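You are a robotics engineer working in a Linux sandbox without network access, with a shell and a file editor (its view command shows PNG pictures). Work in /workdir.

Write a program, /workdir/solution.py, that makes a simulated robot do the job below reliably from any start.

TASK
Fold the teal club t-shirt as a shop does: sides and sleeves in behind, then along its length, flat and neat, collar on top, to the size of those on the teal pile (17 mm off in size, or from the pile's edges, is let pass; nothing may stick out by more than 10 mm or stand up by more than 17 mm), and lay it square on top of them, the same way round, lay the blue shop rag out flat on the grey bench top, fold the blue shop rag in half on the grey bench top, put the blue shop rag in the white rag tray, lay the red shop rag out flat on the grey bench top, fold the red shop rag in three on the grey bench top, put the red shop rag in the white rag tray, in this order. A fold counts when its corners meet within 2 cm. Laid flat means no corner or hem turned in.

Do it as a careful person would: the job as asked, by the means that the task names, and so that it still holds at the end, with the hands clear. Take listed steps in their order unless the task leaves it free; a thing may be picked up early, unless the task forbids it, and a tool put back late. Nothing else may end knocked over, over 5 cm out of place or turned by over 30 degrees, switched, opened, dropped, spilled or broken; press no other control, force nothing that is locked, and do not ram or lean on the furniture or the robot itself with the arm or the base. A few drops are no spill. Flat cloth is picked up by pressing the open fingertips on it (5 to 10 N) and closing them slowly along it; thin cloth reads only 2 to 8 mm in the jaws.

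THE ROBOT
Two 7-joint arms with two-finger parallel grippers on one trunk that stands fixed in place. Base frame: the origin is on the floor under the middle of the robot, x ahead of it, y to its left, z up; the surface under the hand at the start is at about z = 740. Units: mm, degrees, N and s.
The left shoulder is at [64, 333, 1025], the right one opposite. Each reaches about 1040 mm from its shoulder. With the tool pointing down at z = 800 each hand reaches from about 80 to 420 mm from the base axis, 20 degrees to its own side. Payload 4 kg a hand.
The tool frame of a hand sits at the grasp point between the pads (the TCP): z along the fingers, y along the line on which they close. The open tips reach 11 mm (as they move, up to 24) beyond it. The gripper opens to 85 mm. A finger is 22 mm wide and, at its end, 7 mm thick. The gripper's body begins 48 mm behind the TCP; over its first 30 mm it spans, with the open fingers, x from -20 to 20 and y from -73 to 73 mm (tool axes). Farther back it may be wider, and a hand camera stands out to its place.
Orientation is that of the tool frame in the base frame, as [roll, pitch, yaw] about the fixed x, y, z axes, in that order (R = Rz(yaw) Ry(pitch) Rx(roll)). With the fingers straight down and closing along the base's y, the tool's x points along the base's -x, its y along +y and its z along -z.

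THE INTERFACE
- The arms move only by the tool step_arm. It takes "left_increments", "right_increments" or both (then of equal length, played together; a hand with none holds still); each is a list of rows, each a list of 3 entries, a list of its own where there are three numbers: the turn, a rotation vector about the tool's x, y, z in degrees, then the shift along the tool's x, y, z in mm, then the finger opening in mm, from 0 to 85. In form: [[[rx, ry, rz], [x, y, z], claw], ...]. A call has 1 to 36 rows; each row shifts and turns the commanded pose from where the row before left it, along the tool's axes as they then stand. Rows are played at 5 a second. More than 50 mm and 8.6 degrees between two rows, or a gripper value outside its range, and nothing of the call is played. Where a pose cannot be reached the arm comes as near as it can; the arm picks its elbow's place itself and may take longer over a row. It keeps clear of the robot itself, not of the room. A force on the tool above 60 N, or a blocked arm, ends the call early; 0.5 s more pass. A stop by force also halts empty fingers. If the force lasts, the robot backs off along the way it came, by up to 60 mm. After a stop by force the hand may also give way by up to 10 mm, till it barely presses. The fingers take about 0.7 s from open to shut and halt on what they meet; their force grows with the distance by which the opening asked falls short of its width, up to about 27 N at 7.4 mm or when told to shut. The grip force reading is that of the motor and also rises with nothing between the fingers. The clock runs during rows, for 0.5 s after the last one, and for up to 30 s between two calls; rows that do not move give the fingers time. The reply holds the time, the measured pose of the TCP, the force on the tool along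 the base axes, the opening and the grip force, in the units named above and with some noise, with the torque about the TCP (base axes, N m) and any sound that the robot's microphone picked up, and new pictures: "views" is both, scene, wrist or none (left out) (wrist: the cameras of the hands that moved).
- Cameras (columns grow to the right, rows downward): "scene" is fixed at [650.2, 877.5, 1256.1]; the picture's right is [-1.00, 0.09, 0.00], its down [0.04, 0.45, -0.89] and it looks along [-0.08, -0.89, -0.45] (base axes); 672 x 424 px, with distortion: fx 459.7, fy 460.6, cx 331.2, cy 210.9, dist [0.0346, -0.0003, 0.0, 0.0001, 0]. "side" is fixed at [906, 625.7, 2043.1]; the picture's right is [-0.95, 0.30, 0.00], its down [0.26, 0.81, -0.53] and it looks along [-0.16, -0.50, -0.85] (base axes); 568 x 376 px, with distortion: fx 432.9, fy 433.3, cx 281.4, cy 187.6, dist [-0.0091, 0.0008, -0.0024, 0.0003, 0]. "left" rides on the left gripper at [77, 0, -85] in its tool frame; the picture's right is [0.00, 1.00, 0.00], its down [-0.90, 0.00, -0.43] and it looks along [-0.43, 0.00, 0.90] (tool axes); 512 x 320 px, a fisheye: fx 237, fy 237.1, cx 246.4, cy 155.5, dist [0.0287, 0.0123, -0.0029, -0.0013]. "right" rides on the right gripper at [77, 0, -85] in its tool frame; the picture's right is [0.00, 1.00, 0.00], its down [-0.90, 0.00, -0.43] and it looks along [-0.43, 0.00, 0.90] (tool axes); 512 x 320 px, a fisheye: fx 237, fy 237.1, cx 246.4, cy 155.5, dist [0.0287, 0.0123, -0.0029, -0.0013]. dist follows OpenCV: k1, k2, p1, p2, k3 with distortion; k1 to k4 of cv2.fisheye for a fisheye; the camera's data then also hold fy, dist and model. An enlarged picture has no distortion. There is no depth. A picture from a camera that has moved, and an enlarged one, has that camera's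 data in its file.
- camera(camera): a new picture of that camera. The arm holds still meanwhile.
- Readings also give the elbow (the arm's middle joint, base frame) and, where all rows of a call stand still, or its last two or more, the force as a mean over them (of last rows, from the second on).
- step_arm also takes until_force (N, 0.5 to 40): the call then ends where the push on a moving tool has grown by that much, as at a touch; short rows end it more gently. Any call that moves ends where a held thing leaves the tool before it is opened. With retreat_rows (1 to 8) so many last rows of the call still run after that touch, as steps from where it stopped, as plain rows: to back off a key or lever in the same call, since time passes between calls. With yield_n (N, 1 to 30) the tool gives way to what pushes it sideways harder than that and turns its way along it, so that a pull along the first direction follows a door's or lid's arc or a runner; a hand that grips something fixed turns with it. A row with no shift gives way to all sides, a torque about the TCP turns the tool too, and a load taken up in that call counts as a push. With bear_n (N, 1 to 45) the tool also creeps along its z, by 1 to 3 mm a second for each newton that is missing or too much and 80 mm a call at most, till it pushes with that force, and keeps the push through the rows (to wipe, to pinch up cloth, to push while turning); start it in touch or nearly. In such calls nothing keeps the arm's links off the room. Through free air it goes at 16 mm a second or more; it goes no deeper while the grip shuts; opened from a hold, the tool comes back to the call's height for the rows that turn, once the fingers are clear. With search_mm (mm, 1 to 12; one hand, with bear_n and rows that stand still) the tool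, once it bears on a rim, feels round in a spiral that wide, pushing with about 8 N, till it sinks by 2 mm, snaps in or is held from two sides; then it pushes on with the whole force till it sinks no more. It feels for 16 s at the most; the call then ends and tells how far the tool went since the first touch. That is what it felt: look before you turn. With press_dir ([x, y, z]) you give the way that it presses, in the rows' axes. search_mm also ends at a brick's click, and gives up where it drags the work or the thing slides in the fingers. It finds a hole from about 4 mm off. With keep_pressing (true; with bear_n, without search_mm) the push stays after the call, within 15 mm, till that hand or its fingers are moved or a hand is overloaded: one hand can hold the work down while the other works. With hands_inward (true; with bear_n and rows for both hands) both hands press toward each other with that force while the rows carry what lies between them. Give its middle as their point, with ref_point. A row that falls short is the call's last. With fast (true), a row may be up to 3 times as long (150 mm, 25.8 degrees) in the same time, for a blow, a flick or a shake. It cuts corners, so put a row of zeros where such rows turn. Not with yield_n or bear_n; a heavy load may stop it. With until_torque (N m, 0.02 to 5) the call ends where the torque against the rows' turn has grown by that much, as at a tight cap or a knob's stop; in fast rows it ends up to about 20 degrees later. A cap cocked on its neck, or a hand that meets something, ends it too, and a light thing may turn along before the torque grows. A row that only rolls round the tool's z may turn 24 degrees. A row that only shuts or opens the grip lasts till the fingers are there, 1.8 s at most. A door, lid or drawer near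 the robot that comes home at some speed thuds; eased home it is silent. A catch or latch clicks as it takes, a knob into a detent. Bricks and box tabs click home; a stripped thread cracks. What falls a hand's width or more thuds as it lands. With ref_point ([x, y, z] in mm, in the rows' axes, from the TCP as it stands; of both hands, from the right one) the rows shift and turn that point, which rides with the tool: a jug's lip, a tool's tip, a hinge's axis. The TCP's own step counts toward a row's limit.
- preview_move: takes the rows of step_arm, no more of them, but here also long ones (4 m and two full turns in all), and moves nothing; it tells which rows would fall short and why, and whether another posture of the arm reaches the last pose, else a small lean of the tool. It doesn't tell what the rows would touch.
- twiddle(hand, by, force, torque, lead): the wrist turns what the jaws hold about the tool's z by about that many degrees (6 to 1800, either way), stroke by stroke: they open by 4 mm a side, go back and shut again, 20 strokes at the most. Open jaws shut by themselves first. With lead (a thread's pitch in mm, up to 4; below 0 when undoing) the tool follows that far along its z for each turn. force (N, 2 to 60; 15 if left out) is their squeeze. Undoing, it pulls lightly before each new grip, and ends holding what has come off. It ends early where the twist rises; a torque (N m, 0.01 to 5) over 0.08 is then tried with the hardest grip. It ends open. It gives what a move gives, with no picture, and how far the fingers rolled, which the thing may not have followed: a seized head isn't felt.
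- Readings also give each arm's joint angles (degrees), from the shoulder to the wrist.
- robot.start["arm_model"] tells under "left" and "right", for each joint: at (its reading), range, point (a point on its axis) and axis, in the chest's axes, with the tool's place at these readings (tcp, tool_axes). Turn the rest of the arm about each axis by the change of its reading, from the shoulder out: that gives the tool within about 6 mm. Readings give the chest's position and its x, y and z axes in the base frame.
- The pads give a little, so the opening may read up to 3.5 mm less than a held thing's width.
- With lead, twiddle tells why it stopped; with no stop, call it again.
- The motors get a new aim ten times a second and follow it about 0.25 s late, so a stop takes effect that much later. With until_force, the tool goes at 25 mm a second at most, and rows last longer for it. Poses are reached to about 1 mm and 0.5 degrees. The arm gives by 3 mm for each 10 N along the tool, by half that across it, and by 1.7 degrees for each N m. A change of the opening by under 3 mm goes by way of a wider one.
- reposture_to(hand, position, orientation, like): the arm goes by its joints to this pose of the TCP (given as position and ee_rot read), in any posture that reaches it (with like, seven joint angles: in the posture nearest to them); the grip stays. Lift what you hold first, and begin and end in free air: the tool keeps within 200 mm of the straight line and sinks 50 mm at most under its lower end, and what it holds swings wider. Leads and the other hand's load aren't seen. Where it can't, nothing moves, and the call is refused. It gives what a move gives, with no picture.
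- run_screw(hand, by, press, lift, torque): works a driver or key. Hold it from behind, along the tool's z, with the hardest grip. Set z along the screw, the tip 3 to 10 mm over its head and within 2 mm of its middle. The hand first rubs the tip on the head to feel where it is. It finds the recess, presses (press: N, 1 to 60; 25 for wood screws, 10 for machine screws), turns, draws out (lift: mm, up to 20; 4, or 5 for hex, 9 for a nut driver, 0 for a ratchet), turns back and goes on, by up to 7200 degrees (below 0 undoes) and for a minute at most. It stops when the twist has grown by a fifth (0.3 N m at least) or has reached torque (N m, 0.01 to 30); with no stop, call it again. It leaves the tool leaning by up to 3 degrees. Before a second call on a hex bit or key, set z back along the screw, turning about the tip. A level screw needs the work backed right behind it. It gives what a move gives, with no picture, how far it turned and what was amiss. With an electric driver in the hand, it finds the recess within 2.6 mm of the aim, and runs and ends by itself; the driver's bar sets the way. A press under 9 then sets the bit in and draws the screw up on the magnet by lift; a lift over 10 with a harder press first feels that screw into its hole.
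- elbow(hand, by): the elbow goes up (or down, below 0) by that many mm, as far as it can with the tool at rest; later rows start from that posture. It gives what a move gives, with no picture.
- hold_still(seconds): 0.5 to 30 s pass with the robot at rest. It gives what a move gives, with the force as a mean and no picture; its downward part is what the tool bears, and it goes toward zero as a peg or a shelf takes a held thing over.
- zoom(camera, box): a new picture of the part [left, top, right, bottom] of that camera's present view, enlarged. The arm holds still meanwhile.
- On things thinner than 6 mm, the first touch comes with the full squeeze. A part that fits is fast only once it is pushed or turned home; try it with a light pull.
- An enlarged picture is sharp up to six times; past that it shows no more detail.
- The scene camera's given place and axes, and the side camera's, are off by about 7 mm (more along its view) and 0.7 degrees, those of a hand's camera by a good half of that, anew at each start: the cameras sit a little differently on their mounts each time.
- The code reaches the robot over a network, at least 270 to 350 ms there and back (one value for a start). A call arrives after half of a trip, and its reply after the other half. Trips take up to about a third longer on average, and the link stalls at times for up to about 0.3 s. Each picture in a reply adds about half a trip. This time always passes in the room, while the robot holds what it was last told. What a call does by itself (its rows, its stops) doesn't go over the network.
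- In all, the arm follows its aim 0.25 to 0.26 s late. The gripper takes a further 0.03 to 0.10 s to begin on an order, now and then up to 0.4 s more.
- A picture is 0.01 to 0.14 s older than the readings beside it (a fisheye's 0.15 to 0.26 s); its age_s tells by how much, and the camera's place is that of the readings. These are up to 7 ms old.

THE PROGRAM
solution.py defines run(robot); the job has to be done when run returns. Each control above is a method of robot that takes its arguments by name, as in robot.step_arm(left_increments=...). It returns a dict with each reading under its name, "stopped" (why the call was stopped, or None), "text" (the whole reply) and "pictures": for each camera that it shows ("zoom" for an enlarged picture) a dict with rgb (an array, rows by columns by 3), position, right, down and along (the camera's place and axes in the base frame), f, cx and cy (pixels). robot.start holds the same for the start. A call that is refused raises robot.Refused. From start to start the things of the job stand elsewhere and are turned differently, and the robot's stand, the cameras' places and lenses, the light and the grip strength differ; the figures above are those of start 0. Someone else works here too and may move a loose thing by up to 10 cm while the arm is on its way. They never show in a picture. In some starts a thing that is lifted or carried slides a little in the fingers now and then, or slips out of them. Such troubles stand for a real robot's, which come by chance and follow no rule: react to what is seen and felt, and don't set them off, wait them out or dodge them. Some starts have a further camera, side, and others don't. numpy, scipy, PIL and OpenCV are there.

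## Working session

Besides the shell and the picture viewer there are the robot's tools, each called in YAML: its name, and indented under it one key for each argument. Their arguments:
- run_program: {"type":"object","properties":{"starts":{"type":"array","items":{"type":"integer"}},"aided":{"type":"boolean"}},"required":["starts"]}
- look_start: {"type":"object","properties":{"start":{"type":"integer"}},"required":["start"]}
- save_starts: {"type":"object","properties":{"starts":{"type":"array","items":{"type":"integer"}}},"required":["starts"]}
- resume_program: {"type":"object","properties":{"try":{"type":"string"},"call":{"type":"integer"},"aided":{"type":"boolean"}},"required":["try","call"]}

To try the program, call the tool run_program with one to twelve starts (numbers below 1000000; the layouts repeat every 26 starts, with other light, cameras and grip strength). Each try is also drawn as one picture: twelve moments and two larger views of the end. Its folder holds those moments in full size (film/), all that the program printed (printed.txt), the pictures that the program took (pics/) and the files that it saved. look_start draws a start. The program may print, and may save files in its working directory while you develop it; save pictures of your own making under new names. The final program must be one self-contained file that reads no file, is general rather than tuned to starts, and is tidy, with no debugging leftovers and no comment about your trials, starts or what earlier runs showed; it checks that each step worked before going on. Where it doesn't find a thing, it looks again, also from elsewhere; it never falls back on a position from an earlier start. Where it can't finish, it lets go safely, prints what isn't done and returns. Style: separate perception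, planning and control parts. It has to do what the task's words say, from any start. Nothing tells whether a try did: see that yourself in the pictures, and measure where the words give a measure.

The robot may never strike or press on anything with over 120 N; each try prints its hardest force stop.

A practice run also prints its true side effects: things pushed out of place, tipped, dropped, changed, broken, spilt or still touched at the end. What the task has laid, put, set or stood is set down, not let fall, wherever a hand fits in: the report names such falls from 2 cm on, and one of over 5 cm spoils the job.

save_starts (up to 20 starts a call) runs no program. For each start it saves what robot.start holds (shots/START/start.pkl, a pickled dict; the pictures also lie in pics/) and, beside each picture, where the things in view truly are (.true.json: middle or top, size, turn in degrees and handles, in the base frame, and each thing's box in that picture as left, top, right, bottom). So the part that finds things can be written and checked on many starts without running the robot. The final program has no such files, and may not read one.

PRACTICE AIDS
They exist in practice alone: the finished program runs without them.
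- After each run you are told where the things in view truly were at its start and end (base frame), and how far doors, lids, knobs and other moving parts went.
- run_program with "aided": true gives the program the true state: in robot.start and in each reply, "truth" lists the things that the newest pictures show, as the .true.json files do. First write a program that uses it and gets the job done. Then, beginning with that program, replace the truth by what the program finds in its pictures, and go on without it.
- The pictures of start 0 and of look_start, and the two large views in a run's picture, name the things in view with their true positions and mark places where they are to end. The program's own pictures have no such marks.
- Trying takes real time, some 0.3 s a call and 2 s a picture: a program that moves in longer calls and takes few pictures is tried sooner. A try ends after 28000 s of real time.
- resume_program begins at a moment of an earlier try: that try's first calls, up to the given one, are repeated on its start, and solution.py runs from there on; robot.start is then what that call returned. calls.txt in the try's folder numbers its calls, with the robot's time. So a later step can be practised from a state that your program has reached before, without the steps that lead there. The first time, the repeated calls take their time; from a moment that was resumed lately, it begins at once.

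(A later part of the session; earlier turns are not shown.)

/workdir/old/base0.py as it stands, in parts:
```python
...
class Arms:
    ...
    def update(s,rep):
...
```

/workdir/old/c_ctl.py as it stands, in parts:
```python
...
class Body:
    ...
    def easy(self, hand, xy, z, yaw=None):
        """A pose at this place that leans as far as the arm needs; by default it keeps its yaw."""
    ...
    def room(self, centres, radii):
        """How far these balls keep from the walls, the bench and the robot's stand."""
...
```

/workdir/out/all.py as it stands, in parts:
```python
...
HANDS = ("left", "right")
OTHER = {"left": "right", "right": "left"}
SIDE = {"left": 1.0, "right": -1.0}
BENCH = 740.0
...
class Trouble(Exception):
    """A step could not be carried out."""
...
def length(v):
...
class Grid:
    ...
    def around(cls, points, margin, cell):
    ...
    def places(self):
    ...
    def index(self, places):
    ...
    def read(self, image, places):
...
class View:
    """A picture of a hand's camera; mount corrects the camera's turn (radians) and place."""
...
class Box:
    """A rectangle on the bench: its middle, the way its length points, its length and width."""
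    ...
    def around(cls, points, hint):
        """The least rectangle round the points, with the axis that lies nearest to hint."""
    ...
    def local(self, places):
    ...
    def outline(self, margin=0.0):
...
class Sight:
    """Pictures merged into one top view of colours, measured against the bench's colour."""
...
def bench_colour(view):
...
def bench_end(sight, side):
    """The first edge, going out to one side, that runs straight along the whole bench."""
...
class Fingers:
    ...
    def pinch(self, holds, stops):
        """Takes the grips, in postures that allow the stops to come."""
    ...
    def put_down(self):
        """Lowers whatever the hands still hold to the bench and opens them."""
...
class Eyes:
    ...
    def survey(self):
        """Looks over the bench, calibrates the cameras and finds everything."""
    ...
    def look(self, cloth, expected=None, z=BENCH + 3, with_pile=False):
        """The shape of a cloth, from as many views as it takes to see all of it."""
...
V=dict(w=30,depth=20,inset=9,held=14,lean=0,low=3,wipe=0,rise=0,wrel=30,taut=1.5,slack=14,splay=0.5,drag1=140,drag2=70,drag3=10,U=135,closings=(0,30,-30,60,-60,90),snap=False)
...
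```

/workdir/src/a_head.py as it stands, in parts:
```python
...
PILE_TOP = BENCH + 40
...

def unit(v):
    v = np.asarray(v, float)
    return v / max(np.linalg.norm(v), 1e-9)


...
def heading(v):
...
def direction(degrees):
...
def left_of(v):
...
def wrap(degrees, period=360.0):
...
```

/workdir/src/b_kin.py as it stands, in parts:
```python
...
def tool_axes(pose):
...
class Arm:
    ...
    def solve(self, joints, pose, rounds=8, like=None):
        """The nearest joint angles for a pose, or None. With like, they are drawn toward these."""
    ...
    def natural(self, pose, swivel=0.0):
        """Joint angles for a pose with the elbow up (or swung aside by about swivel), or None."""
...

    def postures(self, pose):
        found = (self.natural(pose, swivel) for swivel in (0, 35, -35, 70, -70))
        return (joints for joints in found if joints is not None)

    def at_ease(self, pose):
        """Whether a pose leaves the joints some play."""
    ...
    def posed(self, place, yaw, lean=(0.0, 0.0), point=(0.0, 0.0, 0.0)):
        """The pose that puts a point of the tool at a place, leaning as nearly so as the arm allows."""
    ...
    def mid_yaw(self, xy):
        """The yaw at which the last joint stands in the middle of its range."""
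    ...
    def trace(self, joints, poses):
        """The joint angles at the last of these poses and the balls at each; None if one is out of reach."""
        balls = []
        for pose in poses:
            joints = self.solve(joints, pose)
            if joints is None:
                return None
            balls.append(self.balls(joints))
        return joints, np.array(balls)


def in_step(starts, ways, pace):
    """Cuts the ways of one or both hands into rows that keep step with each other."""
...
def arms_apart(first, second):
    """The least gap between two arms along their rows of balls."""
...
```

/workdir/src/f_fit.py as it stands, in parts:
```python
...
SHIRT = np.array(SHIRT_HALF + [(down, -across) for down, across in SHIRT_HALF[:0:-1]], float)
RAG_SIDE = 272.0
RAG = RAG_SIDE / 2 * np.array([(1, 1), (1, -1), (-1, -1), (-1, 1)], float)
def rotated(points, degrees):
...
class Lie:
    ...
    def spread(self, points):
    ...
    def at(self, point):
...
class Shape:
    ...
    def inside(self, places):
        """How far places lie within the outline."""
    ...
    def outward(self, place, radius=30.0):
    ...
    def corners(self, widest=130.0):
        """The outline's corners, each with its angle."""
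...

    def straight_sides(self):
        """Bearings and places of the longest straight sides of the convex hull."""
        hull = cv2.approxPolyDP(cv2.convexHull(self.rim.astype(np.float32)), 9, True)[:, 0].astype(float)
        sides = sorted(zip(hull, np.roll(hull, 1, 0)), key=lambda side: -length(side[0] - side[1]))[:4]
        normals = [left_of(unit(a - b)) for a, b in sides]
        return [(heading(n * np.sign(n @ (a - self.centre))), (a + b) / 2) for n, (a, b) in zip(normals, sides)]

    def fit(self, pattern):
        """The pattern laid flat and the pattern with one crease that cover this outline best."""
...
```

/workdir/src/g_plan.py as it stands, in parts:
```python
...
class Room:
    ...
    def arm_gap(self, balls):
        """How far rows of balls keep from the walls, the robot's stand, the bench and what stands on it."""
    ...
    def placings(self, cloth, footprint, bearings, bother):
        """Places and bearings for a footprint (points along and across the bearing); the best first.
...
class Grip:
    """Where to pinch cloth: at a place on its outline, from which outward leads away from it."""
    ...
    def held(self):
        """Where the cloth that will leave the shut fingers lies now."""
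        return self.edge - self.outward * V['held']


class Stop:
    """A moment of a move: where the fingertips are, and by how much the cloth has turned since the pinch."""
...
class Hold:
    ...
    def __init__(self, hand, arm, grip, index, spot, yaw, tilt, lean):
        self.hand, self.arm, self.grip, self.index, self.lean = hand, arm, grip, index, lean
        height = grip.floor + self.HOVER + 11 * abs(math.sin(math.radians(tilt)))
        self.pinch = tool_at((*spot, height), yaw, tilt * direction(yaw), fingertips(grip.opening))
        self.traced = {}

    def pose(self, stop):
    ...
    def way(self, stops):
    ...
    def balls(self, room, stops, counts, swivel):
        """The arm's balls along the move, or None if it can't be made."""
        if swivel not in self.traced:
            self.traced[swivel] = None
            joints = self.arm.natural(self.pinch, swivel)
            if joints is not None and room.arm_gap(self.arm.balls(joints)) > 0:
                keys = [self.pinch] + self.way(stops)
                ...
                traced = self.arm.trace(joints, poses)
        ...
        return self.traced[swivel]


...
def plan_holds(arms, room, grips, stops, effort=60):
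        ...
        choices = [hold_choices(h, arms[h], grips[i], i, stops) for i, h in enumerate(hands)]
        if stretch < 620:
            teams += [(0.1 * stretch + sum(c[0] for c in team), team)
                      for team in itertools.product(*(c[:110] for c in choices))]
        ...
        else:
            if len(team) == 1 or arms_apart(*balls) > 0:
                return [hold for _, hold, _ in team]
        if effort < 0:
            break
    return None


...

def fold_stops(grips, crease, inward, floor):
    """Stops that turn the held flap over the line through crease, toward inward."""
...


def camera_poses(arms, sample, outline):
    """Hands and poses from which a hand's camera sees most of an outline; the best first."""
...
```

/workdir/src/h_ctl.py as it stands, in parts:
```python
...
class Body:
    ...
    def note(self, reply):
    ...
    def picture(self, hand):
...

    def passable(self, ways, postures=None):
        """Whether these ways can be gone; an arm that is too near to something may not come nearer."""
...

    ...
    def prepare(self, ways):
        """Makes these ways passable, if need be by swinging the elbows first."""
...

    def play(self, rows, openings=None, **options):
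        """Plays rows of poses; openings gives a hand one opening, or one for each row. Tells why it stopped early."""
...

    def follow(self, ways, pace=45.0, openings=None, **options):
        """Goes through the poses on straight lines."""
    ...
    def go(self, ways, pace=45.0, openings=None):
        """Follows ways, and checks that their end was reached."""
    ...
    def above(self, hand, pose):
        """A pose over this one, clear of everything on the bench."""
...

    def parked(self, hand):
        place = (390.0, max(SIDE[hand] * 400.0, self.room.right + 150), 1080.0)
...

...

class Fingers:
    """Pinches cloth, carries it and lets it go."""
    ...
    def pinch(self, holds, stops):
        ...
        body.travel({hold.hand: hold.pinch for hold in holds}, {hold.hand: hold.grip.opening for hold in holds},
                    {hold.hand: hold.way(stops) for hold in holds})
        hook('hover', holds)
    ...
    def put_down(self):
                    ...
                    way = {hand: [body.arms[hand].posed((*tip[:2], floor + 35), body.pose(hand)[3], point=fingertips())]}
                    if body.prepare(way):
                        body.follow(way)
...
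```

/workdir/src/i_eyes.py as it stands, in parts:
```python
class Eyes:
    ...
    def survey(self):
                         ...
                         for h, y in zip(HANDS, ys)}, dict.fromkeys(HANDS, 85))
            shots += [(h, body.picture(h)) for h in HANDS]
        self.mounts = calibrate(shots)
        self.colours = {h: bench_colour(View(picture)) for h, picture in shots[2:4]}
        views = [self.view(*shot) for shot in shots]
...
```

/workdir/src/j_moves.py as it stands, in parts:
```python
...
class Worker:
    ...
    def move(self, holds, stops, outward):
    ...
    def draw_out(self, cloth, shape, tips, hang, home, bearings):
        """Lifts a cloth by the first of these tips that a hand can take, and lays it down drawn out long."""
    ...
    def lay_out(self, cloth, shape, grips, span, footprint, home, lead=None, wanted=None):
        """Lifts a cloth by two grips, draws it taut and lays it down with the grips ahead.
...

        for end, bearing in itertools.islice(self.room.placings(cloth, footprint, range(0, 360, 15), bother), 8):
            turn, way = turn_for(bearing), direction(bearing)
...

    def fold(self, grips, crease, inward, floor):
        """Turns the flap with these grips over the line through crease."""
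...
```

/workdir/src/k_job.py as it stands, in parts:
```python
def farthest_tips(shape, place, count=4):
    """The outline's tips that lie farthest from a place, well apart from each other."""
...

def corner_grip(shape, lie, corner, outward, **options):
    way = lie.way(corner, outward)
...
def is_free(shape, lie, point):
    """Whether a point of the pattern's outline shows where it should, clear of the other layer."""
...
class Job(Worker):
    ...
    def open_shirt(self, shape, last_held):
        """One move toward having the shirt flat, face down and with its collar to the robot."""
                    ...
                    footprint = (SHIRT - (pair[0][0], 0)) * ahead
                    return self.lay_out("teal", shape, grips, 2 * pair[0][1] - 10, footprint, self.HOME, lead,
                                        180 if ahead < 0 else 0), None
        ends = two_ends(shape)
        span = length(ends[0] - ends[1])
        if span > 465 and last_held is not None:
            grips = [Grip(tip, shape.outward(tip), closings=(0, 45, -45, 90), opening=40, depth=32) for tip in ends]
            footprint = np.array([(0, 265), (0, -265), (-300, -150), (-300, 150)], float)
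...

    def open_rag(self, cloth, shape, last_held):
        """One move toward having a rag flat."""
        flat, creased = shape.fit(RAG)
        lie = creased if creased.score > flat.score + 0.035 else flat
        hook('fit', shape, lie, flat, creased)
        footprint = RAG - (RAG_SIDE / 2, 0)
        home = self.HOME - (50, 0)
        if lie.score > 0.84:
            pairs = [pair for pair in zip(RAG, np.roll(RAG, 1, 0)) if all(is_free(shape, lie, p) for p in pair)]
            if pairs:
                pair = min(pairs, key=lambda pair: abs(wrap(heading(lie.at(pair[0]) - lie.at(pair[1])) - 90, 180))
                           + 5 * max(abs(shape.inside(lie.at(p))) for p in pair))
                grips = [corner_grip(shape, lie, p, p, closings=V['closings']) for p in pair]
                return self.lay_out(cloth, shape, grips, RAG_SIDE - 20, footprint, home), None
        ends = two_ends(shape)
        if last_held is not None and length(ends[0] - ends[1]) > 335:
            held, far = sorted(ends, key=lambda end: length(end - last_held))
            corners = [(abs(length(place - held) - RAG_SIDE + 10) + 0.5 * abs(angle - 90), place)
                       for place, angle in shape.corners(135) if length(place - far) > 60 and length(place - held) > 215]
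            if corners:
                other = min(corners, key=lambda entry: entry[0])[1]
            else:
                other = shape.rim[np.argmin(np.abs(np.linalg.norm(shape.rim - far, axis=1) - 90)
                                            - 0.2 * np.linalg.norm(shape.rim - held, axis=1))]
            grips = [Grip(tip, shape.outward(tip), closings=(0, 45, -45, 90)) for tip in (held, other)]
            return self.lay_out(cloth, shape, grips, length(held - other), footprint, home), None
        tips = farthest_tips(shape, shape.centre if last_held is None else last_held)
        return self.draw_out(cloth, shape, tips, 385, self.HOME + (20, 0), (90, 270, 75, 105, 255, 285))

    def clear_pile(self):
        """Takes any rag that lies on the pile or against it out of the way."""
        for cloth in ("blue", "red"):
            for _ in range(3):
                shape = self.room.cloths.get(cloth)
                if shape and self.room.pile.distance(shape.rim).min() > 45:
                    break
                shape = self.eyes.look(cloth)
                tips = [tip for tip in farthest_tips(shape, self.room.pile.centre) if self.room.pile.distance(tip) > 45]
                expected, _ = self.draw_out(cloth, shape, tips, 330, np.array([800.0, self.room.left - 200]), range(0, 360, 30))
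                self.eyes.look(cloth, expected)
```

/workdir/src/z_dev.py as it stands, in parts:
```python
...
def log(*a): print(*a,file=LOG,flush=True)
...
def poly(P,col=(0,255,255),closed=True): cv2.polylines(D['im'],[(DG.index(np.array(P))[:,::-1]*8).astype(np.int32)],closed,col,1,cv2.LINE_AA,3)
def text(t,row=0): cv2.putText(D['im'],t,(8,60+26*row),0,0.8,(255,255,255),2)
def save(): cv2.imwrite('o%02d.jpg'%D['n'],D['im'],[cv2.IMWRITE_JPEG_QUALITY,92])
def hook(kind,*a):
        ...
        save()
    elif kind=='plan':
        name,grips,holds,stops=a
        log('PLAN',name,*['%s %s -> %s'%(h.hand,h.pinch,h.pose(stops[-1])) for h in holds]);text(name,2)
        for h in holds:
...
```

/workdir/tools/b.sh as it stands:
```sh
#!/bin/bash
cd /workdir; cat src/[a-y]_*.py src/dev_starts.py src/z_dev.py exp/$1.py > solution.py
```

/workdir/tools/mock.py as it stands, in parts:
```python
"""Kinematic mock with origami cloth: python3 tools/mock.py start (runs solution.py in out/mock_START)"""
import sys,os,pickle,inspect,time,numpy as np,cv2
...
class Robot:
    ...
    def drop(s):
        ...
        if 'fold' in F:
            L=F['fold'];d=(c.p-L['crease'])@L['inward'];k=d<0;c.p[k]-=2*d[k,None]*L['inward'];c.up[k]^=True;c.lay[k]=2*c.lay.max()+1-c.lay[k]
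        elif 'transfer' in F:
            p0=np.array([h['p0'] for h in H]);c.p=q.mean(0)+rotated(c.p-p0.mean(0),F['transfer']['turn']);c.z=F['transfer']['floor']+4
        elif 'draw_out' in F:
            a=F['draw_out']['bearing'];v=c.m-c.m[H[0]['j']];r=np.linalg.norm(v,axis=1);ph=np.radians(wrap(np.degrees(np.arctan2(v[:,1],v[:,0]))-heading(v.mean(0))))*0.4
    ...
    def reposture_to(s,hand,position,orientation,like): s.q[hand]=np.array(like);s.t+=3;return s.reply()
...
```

```bash
cd /workdir; python3 - <<'E'
import re
def sub(f,a,b):
    s=open(f).read();assert a in s,(f,a[:60]);open(f,'w').write(s.replace(a,b,1))
def between(f,a,b,new):
    s=open(f).read();i=s.index(a);k=s.index(b,i);open(f,'w').write(s[:i]+new+s[k:])
# kinematics
sub('src/b_kin.py','''            if joints is None:
                return None
            balls.append(self.balls(joints))
        return joints, np.array(balls)
''','''            if joints is None or np.abs(joints[[0, 2]]).max() > 125:
                return None
            balls.append(self.balls(joints))
        return joints, np.array(balls)

    def sweep(self, first, last):
        """The balls on the way from one posture to another by the joints."""
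        return np.array([self.balls(joints) for joints in np.linspace(first, last, 12)])
''')
sub('src/b_kin.py','''    def postures(self, pose):
        found = (self.natural(pose, swivel) for swivel in (0, 35, -35, 70, -70))
        return (joints for joints in found if joints is not None)

''','')
# planner
sub('src/g_plan.py','''        self.traced = {}
''','''        self.traced, self.postures, self.posture = {}, {}, None
''')
sub('src/g_plan.py','''            joints = self.arm.natural(self.pinch, swivel)
''','''            joints = self.postures[swivel] = self.arm.natural(self.pinch, swivel)
''')
sub('src/g_plan.py','''            if len(team) == 1 or arms_apart(*balls) > 0:
                return''','''            if len(team) == 1 or arms_apart(*balls) > 0:
                for _, hold, swivel in team:
                    hold.posture = hold.postures[swivel]
                return''')
sub('src/g_plan.py','''        return self.edge - self.outward * V['held']''','''        return self.edge - self.outward * (self.depth - V['slip'])''')
sub('src/g_plan.py','''        if stretch < 620:
            teams += [(0.1 * stretch + sum''','''        crossed = max(max(SIDE[hands[0]] * (t[-1, 1] - t[0, 1]) for t in tips), 0)
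        if stretch < 620 and crossed < 130:
            teams += [(0.1 * stretch + 0.2 * crossed + sum''')
between('src/h_ctl.py','    def passable(','    def play(','''    def passable(self, ways):
        """Whether these ways can be gone; an arm that is too near to something may not come nearer."""
        now = {h: self.arms[h].balls(self.joints(h))[None] for h in HANDS}
        balls = dict(now)
        for hand, rows in in_step({h: self.pose(h) for h in ways}, ways, 55).items():
            traced = self.arms[hand].trace(self.joints(hand), rows)
            if traced is None or self.room.arm_gap(traced[1]) < min(0, self.room.arm_gap(now[hand])) - 4:
                return False
            balls[hand] = traced[1]
        return arms_apart(*balls.values()) > min(0, arms_apart(*now.values())) - 4

    def swing_gap(self, steps):
        """The least gap that is left when the arms go by their joints, one after the other, to these postures."""
        joints, gaps = {h: self.joints(h) for h in HANDS}, [0.0]
        for hand, _, posture in steps:
            balls, other = self.arms[hand].sweep(joints[hand], posture), self.arms[OTHER[hand]].balls(joints[OTHER[hand]])
            gaps += [self.room.arm_gap(balls) - min(0, self.room.arm_gap(balls[0])), balls[:, -1, 2].min() - BENCH - 85,
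                     arms_apart(balls, other) - min(0, arms_apart(balls[0], other))]
            joints[hand] = posture
        return min(gaps)

    def swing(self, targets):
        """Brings the arms by their joints to poses and postures, if need be by way of their resting places."""
        rests = {h: (h, self.rest(h), self.posture(h, self.rest(h))) for h in HANDS}
        ends = {h: (h, *targets[h]) for h in HANDS}
        plans = [[rests[h] for h in first] + [ends[h] for h in order]
                 for count in range(3) for first in itertools.permutations(HANDS, count) for order in (HANDS, HANDS[::-1])]
        for steps in plans:
            if self.swing_gap(steps) < -6:
                continue
            try:
                for hand, pose, posture in steps:
                    if np.abs(posture - self.joints(hand)).max() > 3:
                        angles = Rotation.from_matrix(tool_axes(pose)).as_euler("xyz", degrees=True)
                        self.note(self.robot.reposture_to(hand=hand, position=pose[:3].tolist(),
                                                          orientation=angles.tolist(), like=posture.tolist()))
            except self.robot.Refused:
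                continue
            if all(length(self.pose(h)[:3] - targets[h][0][:3]) < 20 for h in HANDS):
                return
        raise Trouble("the hands cannot get there")

    def posture(self, hand, pose):
        """Joint angles for a pose that keep the arm clear of the room."""
        arm = self.arms[hand]
        for swivel in (0, 35, -35, 70, -70):
            joints = arm.natural(pose, swivel)
            if joints is not None and self.room.arm_gap(arm.balls(joints)) > 0:
                return joints
        raise Trouble("the arm finds no posture there")

''')
between('src/h_ctl.py','    def parked(','class Fingers','''    def rest(self, hand, yaw=None):
        """The hand's resting place, turned as nearly to a yaw as is easy."""
        place = (390.0, max(SIDE[hand] * 400.0, self.room.right + 150), 1080.0)
        middle = self.arms[hand].mid_yaw(place)
        return self.arms[hand].posed(place, middle if yaw is None else np.clip(yaw, middle - 90, middle + 90))

    def travel(self, goals, openings, then=None, postures=None):
        """Brings the empty hands to goals, in postures from which they can go on through then.

        postures are known to allow that. A hand without a goal goes out of the way.
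        """
        goals = {h: goals[h] if h in goals else self.rest(h, self.pose(h)[3]) for h in HANDS}
        highs = {h: self.above(h, goals[h]) for h in HANDS}
        rises = {h: [self.above(h, self.pose(h))] for h in HANDS}
        steps = len(next(iter(then.values()))) if then else 0
        onward = {h: [goals[h]] + (then or {}).get(h, [goals[h]] * steps) for h in HANDS}
        if self.passable({h: rises[h] + [highs[h]] + onward[h] for h in HANDS}):
            self.go({h: rises[h] + [highs[h], goals[h]] for h in HANDS}, openings=openings)
            return
        targets = {}
        for hand in HANDS:
            known = (postures or {}).get(hand)
            posture = None if known is None else self.arms[hand].solve(known, highs[hand], rounds=20)
            targets[hand] = highs[hand], self.posture(hand, highs[hand]) if posture is None else posture
        if any(self.pose(h)[2] < self.CLEAR - 5 for h in HANDS):
            self.follow(rises)
        self.swing(targets)
        self.go({h: [goals[h]] for h in HANDS}, openings=openings)


''')
sub('src/h_ctl.py','''{hold.hand: hold.way(stops) for hold in holds})''','''{hold.hand: hold.way(stops) for hold in holds}, {hold.hand: hold.posture for hold in holds})''')
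sub('src/h_ctl.py','if body.prepare(way):','if body.passable(way):')
sub('src/i_eyes.py','''            shots += [(h, body.picture(h)) for h in HANDS]
''','''            shots += [(h, body.picture(h)) for h in HANDS]
            room.right = bench_end(Sight(self.WHOLE, BENCH, [View(shots[1][1], bench_colour=bench_colour(View(shots[1][1])))]), -1) + 15
''')
E
grep -n "postures(" src/*.py
```

```text
(no output)
```

```bash
cd /workdir; python3 - <<'E'
def sub(f,a,b):
    s=open(f).read();assert a in s,(f,a[:60]);open(f,'w').write(s.replace(a,b,1))
def between(f,a,b,new):
    s=open(f).read();i=s.index(a);k=s.index(b,i) if b else len(s);open(f,'w').write(s[:i]+new+s[k:])
between('src/g_plan.py','def fold_stops(','def camera_poses','''def fold_stops(grips, goals, floor):
    """Stops that turn the held flap over, so that the edge at each grip comes to lie at its goal."""
    held = np.array([grip.held for grip in grips])
    inward = unit(np.mean(goals, axis=0) - held.mean(0))
    runs = np.array([goal - inward * length(grip.held - grip.edge) for grip, goal in zip(grips, goals)]) - held
    flaps = np.linalg.norm(runs, axis=1) / 2
    lean = np.tile(-V['flean'] * inward, (len(grips), 1))
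    arc = ((0.15, 0.42, 0), (0.5, 0.8, 0), (0.78, 0.66, 0.5), (0.94, 0.33, 1), (1.0, 0.0, 1))
    return [Stop(held + along * runs, floor + V['low'] + up * flaps, pace=25, lean=share * lean) for along, up, share in arc]


def transfer_stops(grips, packet, goal, flip, floor):
    """Stops that lift a folded cloth by the edge that its box's axis points to, and lay it into the box goal.

    That edge ends up where the axis of goal points to; with flip, the other face comes up.
    """
    turn = wrap(heading(goal.axis) - heading(packet.axis) + 180 * flip)
    held = np.array([grip.held for grip in grips])
    middle = held.mean(0)
    ahead = packet.local(middle)[0]
    hang = ahead + packet.size[0] / 2
    high = max(floor, PILE_TOP) + hang + 40
    start, end = middle - 0.8 * hang * packet.axis, goal.at(ahead, 0)
    above = end - goal.axis * (hang + V['drag3'])
    stops = [Stop(held - back * hang * packet.axis, grips[0].floor + 10 + up * hang, pace=25)
             for back, up in ((0.15, 0.3), (0.5, 0.72), (0.8, 1.05))]
    for share in np.linspace(0, 1, 2 + int(abs(turn) / 30)):
        stops.append(Stop(start + (above - start) * share + rotated(held - middle, share * turn), high, share * turn, pace=25))
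    apart = rotated(held - middle, turn)
    lean = np.tile(-V['tlean'] * goal.axis, (len(grips), 1))
    stops.append(Stop(above + apart, floor + hang + 14, turn, pace=8))
    stops += [Stop(end + apart - goal.axis * (back * hang + drag * V['drag3']), floor + V['tlow'] + up * hang, turn, pace=15,
                   lean=share * lean)
              for back, drag, up, share in ((0.85, 1, 0.9, 0), (0.55, 0.6, 0.66, 0.5), (0.2, 0.2, 0.3, 1), (0, 0, 0, 1))]
    return stops


''')
between('src/j_moves.py','    def fold(',None,'''    def fold(self, grips, goals, floor):
        """Turns the flap with these grips over, so that its edge comes to lie at the goals."""
        stops = fold_stops(grips, goals, floor)
        holds = self.holds(grips, stops)
        if not holds:
            raise Trouble("the hands cannot make the fold")
        hook('plan', 'fold', grips, holds, stops)
        self.move(holds, stops, [unit(goal - grip.edge) for grip, goal in zip(grips, goals)])

    def transfer(self, choices, floor):
        """Carries a folded cloth in the first of these ways (grips, its box, the box to fill, flip) that the arms allow."""
        for grips, packet, goal, flip in choices:
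            stops = transfer_stops(grips, packet, goal, flip, floor)
            holds = self.holds(grips, stops)
            if holds:
                hook('plan', 'transfer', grips, holds, stops)
                V.update(V['T'])
                self.move(holds, stops, [goal.axis] * len(grips))
                return goal
        raise Trouble("the hands cannot carry the cloth there")
''')
sub('src/j_moves.py','self.room.placings(cloth, footprint, range(0, 360, 15), bother), 8)','self.room.placings(cloth, footprint, range(0, 360, 15), bother), 16)')
sub('src/f_fit.py','    def straight_sides(self):','''    def side_end(self, corner, sense):
        """Where the outline, followed from a corner one way round, stops being straight."""
        start = np.linalg.norm(self.rim - corner, axis=1).argmin()
        ahead = self.rim[(start + sense * np.arange(3, 160)) % len(self.rim)]
        count = 8
        while count < len(ahead) - 1 and np.abs((ahead[:count] - ahead[0]) @ left_of(unit(ahead[count] - ahead[0]))).max() < 6:
            count += 1
        return ahead[count - 4]

    def box(self, hint):
        """The rectangle along which most of the outline runs, with the axis that lies nearest to hint."""
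        box = Box.around(self.rim, hint)
        for _ in range(2):
            shares, sides, slopes = np.linspace(-0.35, 0.35, 15), [], []
            for quarter in range(4):
                out = direction(heading(box.axis) + 90 * quarter)
                half, along = box.size[quarter % 2] / 2, shares * box.size[1 - quarter % 2]
                reach = [(self.edge(box.centre + half * out + s * left_of(out), out, 45) - box.centre) @ out for s in along]
                sides.append(np.median(reach))
                slopes.append(np.polyfit(along, reach, 1)[0])
            turn = -math.degrees(np.average(slopes, weights=box.size[[1, 0, 1, 0]] ** 2))
            box = Box(box.at((sides[0] - sides[2]) / 2, (sides[1] - sides[3]) / 2), rotated(box.axis, turn),
                      (sides[0] + sides[2], sides[1] + sides[3]))
        return box

    def straight_sides(self):''')
between('src/k_job.py','    def open_rag(','    def clear_pile','''    def open_rag(self, cloth, shape, last_held):
        """One move toward having a rag flat."""
        flat, creased = shape.fit(RAG)
        lie = creased if creased.score > flat.score + 0.03 else flat
        hook('fit', shape, lie, flat, creased)
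        footprint = RAG - (RAG_SIDE / 2, 0)
        home = self.HOME - (50, 0)
        choices = []
        if lie.score > 0.88 and shape.area > 48000:
            pairs = [pair for pair in zip(RAG, np.roll(RAG, 1, 0)) if all(is_free(shape, lie, p) for p in pair)]
            pairs.sort(key=lambda pair: 0.4 * abs(wrap(heading(lie.at(pair[0]) - lie.at(pair[1])) - 90, 180))
                       + 5 * max(abs(shape.inside(lie.at(p))) for p in pair))
            choices += [[corner_grip(shape, lie, p, p, closings=V['closings']) for p in pair] for pair in pairs]
        if last_held is not None or shape.area > 45000:
            choices += [[Grip(place, shape.outward(place), closings=(0, 45, -45), opening=40, depth=32) for place in pair]
                        for pair in hem_pairs(shape, last_held)]
        for grips in choices[:3]:
            try:
                span = length(grips[0].edge - grips[1].edge) - 25
                return self.lay_out(cloth, shape, grips, span, footprint, home), None
            except NoWay:
                continue
        tips = farthest_tips(shape, shape.centre if last_held is None else last_held)
        return self.draw_out(cloth, shape, tips, 385, self.HOME + (20, 0), (90, 270, 75, 105, 255, 285, 60, 120, 240, 300))

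    def fold_rag(self, shape, box, share, floor):
        """Folds the edge that a box's axis points to back by a share of the box's length."""
        half, grips, goals = box.size / 2, [], []
        for across in (half[1] - V['corner'], V['corner'] - half[1]):
            edge = shape.edge(box.at(half[0], across), box.axis, 25)
            far = shape.edge(box.at(-half[0], across), -box.axis, 25)
            grips.append(Grip(edge, box.axis))
            goals.append(edge + share * (far - edge))
        self.fold(grips, goals, floor)

    def into_tray(self, shape, box, floor):
        tray, choices = self.eyes.tray(), []
        grips = [Grip(shape.edge(box.at(box.size[0] / 2, across), box.axis, 25), box.axis, **V['G'])
                 for across in (V['tw'], -V['tw'])]
        for way in (left_of(tray.axis), -left_of(tray.axis)):
            for flip in (False, True):
                choices.append((grips, box, Box(tray.centre - 5 * way, way, box.size), flip))
        choices.sort(key=lambda c: abs(wrap(heading(c[2].axis) - heading(box.axis) + 180 * c[3])) - 20 * c[2].axis[0] * V['away'])
        return self.transfer(choices, floor)

    def fold_side(self, shape, lie, side, crease, outward):
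        """Folds one side of the shirt, with its sleeve, in over the line through crease."""
        grips = [Grip(shape.edge(lie.spread((down, side * across)), outward, 50), outward, closings=(0, 25, -25))
                 for down, across in ((V['cuff'], 231), (415, 157))]
        goals = [grip.edge - 2 * ((grip.edge - crease) @ outward + V['bulge']) * outward for grip in grips]
        self.fold(grips, goals, BENCH + V['sfloor'])

    def fold_hem(self, shape, strip):
        """Folds the hem of the strip, whose axis points to the collar, up toward the collar."""
        top = strip.local(shape.rim)[:, 0].max()
        grips = [Grip(shape.edge(strip.at(-strip.size[0] / 2, across), -strip.axis, 30), -strip.axis, **V['H'])
                 for across in (V['hw'], -V['hw'])]
        crease = strip.at(top - V['L'], 0)
        goals = [grip.edge + 2 * ((crease - grip.edge) @ strip.axis - V['hbulge']) * strip.axis for grip in grips]
        self.fold(grips, goals, BENCH + V['hfloor'])

    def onto_pile(self, shape, packet):
        pile = self.eyes.pile()
        grips = [Grip(shape.edge(packet.at(packet.size[0] / 2, across), packet.axis, 25), packet.axis, **V['P'])
                 for across in V['pw']]
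        return self.transfer([(chosen, packet, Box(pile.centre, -pile.axis, packet.size), True)
                              for chosen in (grips, [Grip(packet.at(packet.size[0] / 2, 0), packet.axis, **V['P'])])], PILE_TOP + 2)

''')
sub('src/k_job.py','def corner_grip(','''def hem_pairs(shape, last_held):
    """Square corners, each with the end of a long straight side that leads away from it; the likeliest hems first."""
    pairs = []
    for corner, angle in shape.corners(112):
        ends = [shape.side_end(corner, sense) for sense in (1, -1)]
        spans = [length(end - corner) for end in ends]
        square = abs(abs(wrap(heading(ends[0] - corner) - heading(ends[1] - corner))) - 90)
        far = 0 if last_held is None else length(corner - last_held)
        for end, span in zip(ends, spans):
            if 135 < span < RAG_SIDE + 15 and square < 22:
                pairs.append((2 * square + abs(angle - 90) - 0.3 * min(span, 220) - 0.3 * min(*spans, 120) - 0.5 * far, corner, end))
    return [pair[1:] for pair in sorted(pairs, key=lambda pair: pair[0])]


def corner_grip(''')
sub('src/k_job.py','''                    return self.lay_out("teal", shape, grips, 2 * pair[0][1] - 10, footprint, self.HOME, lead,
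                                        180 if ahead < 0 else 0), None
''','''                    try:
                        return self.lay_out("teal", shape, grips, 2 * pair[0][1] - 10, footprint, self.HOME, lead,
                                            180 if ahead < 0 else 0), None
                    except NoWay:
                        continue
''')
sub('src/a_head.py','def unit(','''class NoWay(Trouble):
    """The arms cannot make a move; nothing was done."""


def unit(''')
s=open('src/j_moves.py').read().replace('raise Trouble(','raise NoWay(');open('src/j_moves.py','w').write(s)
between('src/z_dev.py','V=dict(','NAMES=','''V=dict(w=36,depth=28,inset=9,slip=4,lean=0,flean=0,tlean=0,low=3,tlow=4,wipe=30,rise=1,wrel=20,taut=1.5,slack=14,splay=0.5,drag1=140,drag2=70,drag3=8,U=165,closings=(0,45,-45),snap=False,
 corner=14,tw=105,away=1,cuff=136,bulge=3,sfloor=2,hw=72,L=225,hbulge=6,hfloor=8,pw=(0,),G={},H={},P={},T={},W=185)
''')
sub('src/z_dev.py',"    elif kind=='plan':","""    elif kind=='box':
        log('BOX',a[0].centre,'%.1f'%heading(a[0].axis),a[0].size,*a[1:]);poly(a[0].outline());text('%d x %d'%tuple(a[0].size));save()
    elif kind=='plan':""")
sub('src/z_dev.py',"log('PLAN',name,*['%s %s -> %s'%(h.hand,h.pinch,h.pose(stops[-1])) for h in holds])","log('PLAN',name,'#%d'%R.n,*['%s %s %s -> %s %s'%(h.hand[0],h.grip.edge.round(),h.pinch[3:].round(),stops[-1].places[h.index].round(),h.pose(stops[-1])[3:].round()) for h in holds])")
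s=open('tools/mock.py').read()
a=s.index("            L=F['fold'];d=");b=s.index("        elif 'draw_out'")
s=s[:a]+"""            L=F['fold'];e=np.mean([g.edge for g in L['grips']],0);g=np.mean(L['goals'],0);n=unit(g-e);d=(c.p-(e+g)/2)@n;k=d<0;c.p[k]-=2*d[k,None]*n;c.up[k]^=True;c.lay[k]=2*c.lay.max()+1-c.lay[k]
        elif 'transfer' in F:
            L=F['transfer'];l=L['packet'].local(c.p)*(1,-1 if L['flip'] else 1);c.p=L['goal'].centre+rotated(l,heading(L['goal'].axis));c.z=L['floor']+4
            if L['flip']: c.up^=True;c.lay=c.lay.max()-c.lay
"""+s[b:]
open('tools/mock.py','w').write(s)
E
cat > exp/e9.py <<'E'

def shirt(J):
    J.clear_pile();exp=held=None
    for i in range(8):
        shape=J.eyes.look('teal',exp)
        lie=shape.fit(SHIRT)[0]
        if lie.score>0.95 and not shape.printed and abs(wrap(lie.angle))<50: hook('fit',shape,lie,lie,lie);break
        try: exp,held=J.open_shirt(shape,held)
        except Trouble as e: log('TROUBLE',e);J.fingers.put_down();exp=held=None
    V['snap']=True
    out=lie.way((200,0),(0,1));J.fold_side(shape,lie,1,lie.at((200,V['W']/2)),out)
    shape=J.eyes.look('teal');old=lie;lie=shape.fit(SHIRT)[1];hook('fit',shape,lie,old,lie)
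    if lie.score<0.93 or abs(wrap(lie.angle-old.angle))>15: log('OLD');lie=old
    E=np.array([shape.edge(old.at((d,92)),out,30) for d in np.linspace(70,400,12)]);ax=unit(E[-4:].mean(0)-E[:4].mean(0));o2=-left_of(ax)*np.sign(left_of(ax)@out)
    log('CREASE',(E-old.origin)@out)
    J.fold_side(shape,lie,-1,E.mean(0)+o2*V['W'],o2)
    shape=J.eyes.look('teal');strip=shape.box(-ax);hook('box',strip)
    J.fold_hem(shape,strip)
    shape=J.eyes.look('teal',z=BENCH+10);packet=shape.box(-strip.axis);hook('box',packet);l=packet.local(shape.rim)[:,0]
    packet=Box(packet.at((packet.size[0]/2+l.min())/2,0),packet.axis,(packet.size[0]/2-l.min(),packet.size[1]))
    goal=J.onto_pile(shape,packet)
    shape=J.eyes.look('teal',goal.outline(),z=PILE_TOP+10,with_pile=True);hook('box',shape.box(J.room.pile.axis),J.room.pile.centre,heading(J.room.pile.axis))
def rag(J,c):
    exp=held=None
    for i in range(8):
        shape=J.eyes.look(c,exp);lie=shape.fit(RAG)[0]
        gaps=[float(shape.inside(lie.at(p))) for p in RAG];log('GAPS',np.array(gaps))
        if lie.score>0.955 and min(gaps)>-14: hook('fit',shape,lie,lie,lie);break
        V['snap']=shape.area>55000
        try: exp,held=J.open_rag(c,shape,held)
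        except Trouble as e: log('TROUBLE',e);J.fingers.put_down();exp=held=None
    else: return
    V['snap']=True
    if c=='red':
        box=shape.box((1,0));hook('box',box);J.fold_rag(shape,box,0.655,BENCH+1);shape=J.eyes.look(c)
    box=shape.box((-1,0));hook('box',box);J.fold_rag(shape,box,1,BENCH+2)
    shape=J.eyes.look(c);box=shape.box(box.axis);hook('box',box)
    goal=J.into_tray(shape,box,BENCH+4)
    shape=J.eyes.look(c,goal.outline(),z=BENCH+8);hook('box',shape.box(goal.axis))
def main(J,start):
    J.eyes.survey()
    SH={0:dict(),1:dict(pw=(62,-62),P=dict(opening=50,depth=40),T=dict(wipe=35,wrel=30)),16:dict(tlean=40,P=dict(opening=50,depth=40),T=dict(wipe=35,wrel=30)),8:dict(H=dict(opening=44,depth=36),T=dict(wipe=0,wrel=40)),2:dict(flean=30,tlean=40,tlow=8),5:dict(w=30,depth=26,cuff=150,tlow=10)}
    RG={3:dict(),19:dict(w=40,depth=32,wipe=35),7:dict(wipe=0,wrel=40),9:dict(w=30,depth=26),11:dict(w=30,depth=34),15:dict(lean=30,flean=30,tlean=30)}
    if start in SH: V.update(SH[start]);shirt(J)
    else:
        V.update(RG.get(start,{}));c='red' if start in(3,7,11) else 'blue'
        sh=J.eyes.look('teal')
        J.draw_out('teal',sh,farthest_tips(sh,sh.centre),420,np.array([880.,0.]),(90,270));J.eyes.look('teal',np.array([[700,-200],[900,200],[700,200.]]))
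        V['T']=dict(wipe=min(V['wipe'],12));rag(J,c)
E
tools/b.sh e9; (for s in 0 1 16 8 2 5; do timeout 200 python3 tools/mock.py $s 2>&1 | tail -1; grep -E 'TROUBLE|Error|Trouble|NoWay|BOX' out/mock_$s/log.txt | head; done) > out/a.txt & (for s in 3 19 7 9 11 15; do timeout 200 python3 tools/mock.py $s 2>&1 | tail -1; grep -E 'TROUBLE|Error|Trouble|NoWay|BOX' out/mock_$s/log.txt | head; done) > out/b.txt; wait; cat out/a.txt out/b.txt
```

```text
start 0 sim 165 s, real 16 s
    raise Trouble("the hands cannot get there")
Trouble: the hands cannot get there
start 1 sim 302 s, real 24 s
BOX [595.2 -41.3] -150.1 [422.3 182.7]
BOX [509.4 -90.5] 29.8 [219.3 180.9]
BOX [501.8 531. ] 7.8 [220.4 180.8] [504.5 531.8] 7.90716314315796
start 16 sim 291 s, real 22 s
BOX [504.   97.7] -150.2 [420.9 181.5]
BOX [419.3  49.1] 29.8 [218.1 179.6]
BOX [461.7 480. ] 13.4 [219.3 180. ] [463.8 480. ] 13.24051856994629
start 8 sim 326 s, real 23 s
BOX [640.  79.] -179.9 [420. 182.]
BOX [541.5  79.5] 0.2 [217. 179.]
BOX [464. 477.] 0.4 [220. 180.] [465. 477.] 0.0
start 2 sim 278 s, real 19 s
BOX [580.1  59. ] 180.0 [419.7 182. ]
BOX [481.1  59.5] 0.0 [213.8 179. ]
BOX [401.1 502.8] 17.4 [219.  181.6] [403.8 503.6] 17.417966842651367
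start 5 sim 163 s, real 13 s
    raise Trouble("the hands cannot get there")
Trouble: the hands cannot get there
start 3 sim 188 s, real 12 s
BOX [488.1  40.1] -0.7 [271.5 271.5]
BOX [443.6  40.7] 179.2 [182.5 271.5]
BOX [489.4  40. ] 179.3 [ 91.  271.2]
BOX [ 329.  -434.6] -4.9 [ 91.  271.6]
start 19 sim 163 s, real 10 s
BOX [452. 122.] 179.4 [272. 272.]
BOX [520.8 121. ] 179.1 [135.2 271.9]
BOX [ 335.1 -200. ] -1.1 [135.6 272.1]
start 7 sim 180 s, real 11 s
BOX [488.1  38. ] -0.8 [271.4 271.6]
BOX [443.3  38.6] 179.2 [181.9 271.4]
BOX [488.9  38. ] 179.3 [ 90.7 273. ]
BOX [ 315. -361.] 0.0 [ 90. 270.]
start 9 sim 167 s, real 10 s
BOX [488.1  38.8] 179.2 [271.5 271.5]
BOX [556.1  37.8] 179.3 [135.5 271.5]
BOX [ 322. -319.] 0.0 [136. 270.]
start 11 sim 184 s, real 10 s
BOX [452.1  60. ] 1.3 [271.5 271.5]
BOX [407.6  59.1] -178.7 [182.4 271.5]
BOX [453.6  60.1] -178.8 [ 91.4 271.6]
BOX [ 328.  -304.3] 3.1 [ 91.4 271.7]
start 15 sim 167 s, real 10 s
BOX [451.3  39. ] 178.4 [271.5 271.4]
BOX [519.3  37.2] 178.4 [135.5 271.5]
BOX [ 337. -280.] 0.0 [134. 272.]
```

```bash
cd /workdir; for s in 0 5; do grep -v '^  #' out/mock_$s/log.txt | cut -c1-200 | tail -22 | head -8;grep '^  #' out/mock_$s/log.txt | tail -3; done; grep PLAN out/mock_1/log.txt out/mock_16/log.txt out/mock_8/log.txt out/mock_2/log.txt -h | cut -c1-200; grep -c reposture out/mock_{1,16,8,2}/log.txt
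```

```text
                               ~~~~~~~~~~~^^^^^^^^^^^^^^^^^^^^^^^^^^^^^^^^^^^^^^^^
  File "/workdir/solution.py", line 1648, in fold_side
    self.fold(grips, goals, BENCH + V['sfloor'])
    ~~~~~~~~~^^^^^^^^^^^^^^^^^^^^^^^^^^^^^^^^^^^
  File "/workdir/solution.py", line 1500, in fold
    self.move(holds, stops, [unit(goal - grip.edge) for grip, goal in zip(grips, goals)])
    ~~~~~~~~~^^^^^^^^^^^^^^^^^^^^^^^^^^^^^^^^^^^^^^^^^^^^^^^^^^^^^^^^^^^^^^^^^^^^^^^^^^^^
  File "/workdir/solution.py", line 1422, in move
  #57 step_arm 14  t 164.4 l [ 390  400 1080] F[0 0 0] w85.0 g0 r [ 427   23 1221] F[0 0 0] w85.0 g0 
  #58 camera right  t 
  #59 zoom right  t 
                               ~~~~~~~~~~~^^^^^^^^^^^^^^^^^^^^^^^^^^^^^^^^^^^^^^^^
  File "/workdir/solution.py", line 1648, in fold_side
    self.fold(grips, goals, BENCH + V['sfloor'])
    ~~~~~~~~~^^^^^^^^^^^^^^^^^^^^^^^^^^^^^^^^^^^
  File "/workdir/solution.py", line 1500, in fold
    self.move(holds, stops, [unit(goal - grip.edge) for grip, goal in zip(grips, goals)])
    ~~~~~~~~~^^^^^^^^^^^^^^^^^^^^^^^^^^^^^^^^^^^^^^^^^^^^^^^^^^^^^^^^^^^^^^^^^^^^^^^^^^^^
  File "/workdir/solution.py", line 1422, in move
  #57 step_arm 14  t 161.8 l [ 390  400 1080] F[0 0 0] w85.0 g0 r [ 427   23 1221] F[0 0 0] w85.0 g0 
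  #58 camera right  t 
  #59 zoom right  t 
PLAN draw_out #14 l [717. 495.] [267.  -0.  -0.] -> [800. 680.] [267.  19.   9.]
PLAN draw_out #24 r [324. 172.] [233.  -0.  -0.] -> [580. 280.] [233.  12.  14.]
PLAN lay_out #32 l [578. 279.] [186.  -0.  -0.] -> [680. 299.] [180.   0.   0.] r [ 630. -205.] [188.  -0.  -0.] -> [ 680. -179.] [182.   0.   0.]
PLAN lay_out #41 l [609. 301.] [205.  -0.  -0.] -> [635. -81.] [141.   0. -25.] r [395.  50.] [254.  -0.  -0.] -> [325.   1.] [189.   0.   0.]
PLAN lay_out #52 r [724. 265.] [255.  12.  43.] -> [756.  88.] [210.  15.   9.] l [421. 350.] [210.  -0.  -0.] -> [604. 352.] [165.   0.   0.]
PLAN fold #65 r [313. 278.] [210.  -0.  -0.] -> [445.  51.] [210.   0.   0.] l [593. 351.] [210.  -0.  -0.] -> [648. 257.] [210.   0.   0.]
PLAN fold #81 r [504. -26.] [210.  -0.  -0.] -> [460.  51.] [210.   0.   0.] l [694. 192.] [210.  -0.  -0.] -> [743. 107.] [210.   3.  -1.]
PLAN fold #95 r [814.   2.] [150.  39. -23.] -> [ 488. -186.] [150.   0.   0.] l [741. 126.] [300.  15. -26.] -> [417. -61.] [300.   0.   0.]
PLAN transfer #108 l [574.  18.] [300.   0.  -0.] -> [419. 582.] [278.   0.   0.] r [635. -90.] [120.  -0.   0.] -> [436. 460.] [98. 13. 27.]
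PLAN draw_out #14 l [716. 490.] [267.  -0.  -0.] -> [800. 680.] [267.  19.   9.]
PLAN draw_out #24 r [354. 214.] [233.  -0.  -0.] -> [580. 280.] [233.  12.  14.]
PLAN lay_out #32 l [580. 280.] [181.  -0.  -0.] -> [680. 279.] [175.   0.   0.] r [ 631. -205.] [191.  -0.  -0.] -> [ 680. -199.] [184.   0.   0.]
PLAN lay_out #41 l [607. 278.] [206.  -0.  -0.] -> [ 635. -101.] [141.   0. -25.] r [392.  27.] [254.  -0.  -0.] -> [325. -19.] [190.   0.   0.]
PLAN lay_out #52 r [726. 245.] [254.  12.  43.] -> [756.  68.] [210.  16.   9.] l [422. 329.] [209.  -0.  -0.] -> [604. 332.] [165.   0.   0.]
PLAN fold #65 r [315. 258.] [210.  -0.  -0.] -> [444.  33.] [210.   0.   0.] l [593. 332.] [210.  -0.  -0.] -> [649. 236.] [210.   0.   0.]
PLAN fold #81 r [ 544. -142.] [210.  -0.  -0.] -> [420.  75.] [210.   0.   0.] l [751.  58.] [210.  13.   7.] -> [698. 151.] [210.   0.   0.]
PLAN fold #93 r [722. 140.] [90.  0. 30.] -> [396. -47.] [90.  0.  0.] l [651. 265.] [120.  -0.   0.] -> [325.  78.] [120.   0. -25.]
PLAN transfer #106 l [514. 103.] [120.  -0.   0.] -> [388. 462.] [103.  17.   0.]
PLAN draw_out #12 l [716. 492.] [269.  -0.  -0.] -> [800. 680.] [269.  19.   9.]
PLAN draw_out #22 r [328. 187.] [234.  -0.  -0.] -> [580. 280.] [234.  12.  14.]
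PLAN lay_out #30 l [580. 279.] [181.  -0.  -0.] -> [398. 211.] [190.   0.   0.] r [ 630. -206.] [187.  -0.  -0.] -> [ 522. -251.] [196.   0.   0.]
PLAN lay_out #39 r [742.  37.] [165.  15.  -4.] -> [815. 201.] [216.  34.  24.] l [473. 230.] [169.  -0.   0.] -> [505. 119.] [219.   0. -25.]
PLAN lay_out #52 l [813. 201.] [171.  15.  -2.] -> [480. 240.] [246.   0.   0.] r [502. 117.] [219.  -0.  -0.] -> [480. -80.] [294.   0.   0.]
PLAN lay_out #61 l [480. 238.] [246.  -0.  -0.] -> [480. 240.] [246.   0.   0.] r [480. -77.] [294.   0.  -0.] -> [480. -80.] [294.   0.   0.]
PLAN lay_out #70 l [480. 239.] [246.  -0.  -0.] -> [480. 240.] [246.   0.   0.] r [480. -85.] [294.   0.  -0.] -> [480. -80.] [294.   0.   0.]
PLAN fold #79 r [556. 312.] [180.  30.  -0.] -> [556.  53.] [180.   0.   0.] l [835. 238.] [180.  30.  -0.] -> [835. 127.] [180.  15. -29.]
PLAN fold #89 r [ 556. -150.] [180.  15.  -0.] -> [556. 102.] [180.   0.   0.] l [835. -76.] [180.  45.  -0.] -> [835.  28.] [180.  17. -32.]
PLAN fold #99 r [850.   7.] [240.  15.  26.] -> [484.   7.] [240.   0.   0.] l [850. 151.] [120.  15. -26.] -> [484. 151.] [120.  15. -26.]
PLAN transfer #112 l [650.  80.] [90. -0.  0.] -> [376. 477.] [90.  0.  0.]
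PLAN draw_out #14 l [707. 494.] [265.  -0.  -0.] -> [800. 680.] [265.  19.   9.]
PLAN draw_out #24 r [332. 164.] [233.  -0.  -0.] -> [580. 280.] [233.  12.  14.]
PLAN lay_out #32 l [578. 279.] [187.  -0.  -0.] -> [680. 259.] [181.   0.   0.] r [ 631. -206.] [191.  -0.  -0.] -> [ 680. -219.] [185.   0.   0.]
PLAN lay_out #41 r [393.   4.] [255.  -0.  -0.] -> [325.   1.] [189.   0.   0.] l [603. 259.] [206.  -0.  -0.] -> [635. -81.] [141.   0. -25.]
PLAN lay_out #52 l [326.   1.] [141.  -0.   0.] -> [420. 220.] [66.  0.  0.] r [637. -82.] [189.  -0.  -0.] -> [ 420. -100.] [114.   0.   0.]
PLAN fold #61 l [494. 290.] [180.  15.   0.] -> [496.  35.] [180.  -0.   5.] r [774. 218.] [180.  45.   0.] -> [774. 109.] [180.  10.  36.]
PLAN fold #71 r [ 497. -171.] [180.  -0.  -0.] -> [496.  83.] [180.   0.  -5.] l [775. -96.] [180.  30.   0.] -> [775.   9.] [180.   6. -32.]
PLAN fold #81 r [790. -13.] [240.   8.  13.] -> [413. -13.] [240.  30.  -0.] l [790. 131.] [270.  -0. -30.] -> [413. 131.] [270.  17. -18.]
PLAN transfer #97 l [588.  60.] [90. -0.  0.] -> [319. 477.] [107.  12.  -3.]
out/mock_1/log.txt:4
out/mock_16/log.txt:4
out/mock_8/log.txt:2
out/mock_2/log.txt:4
```

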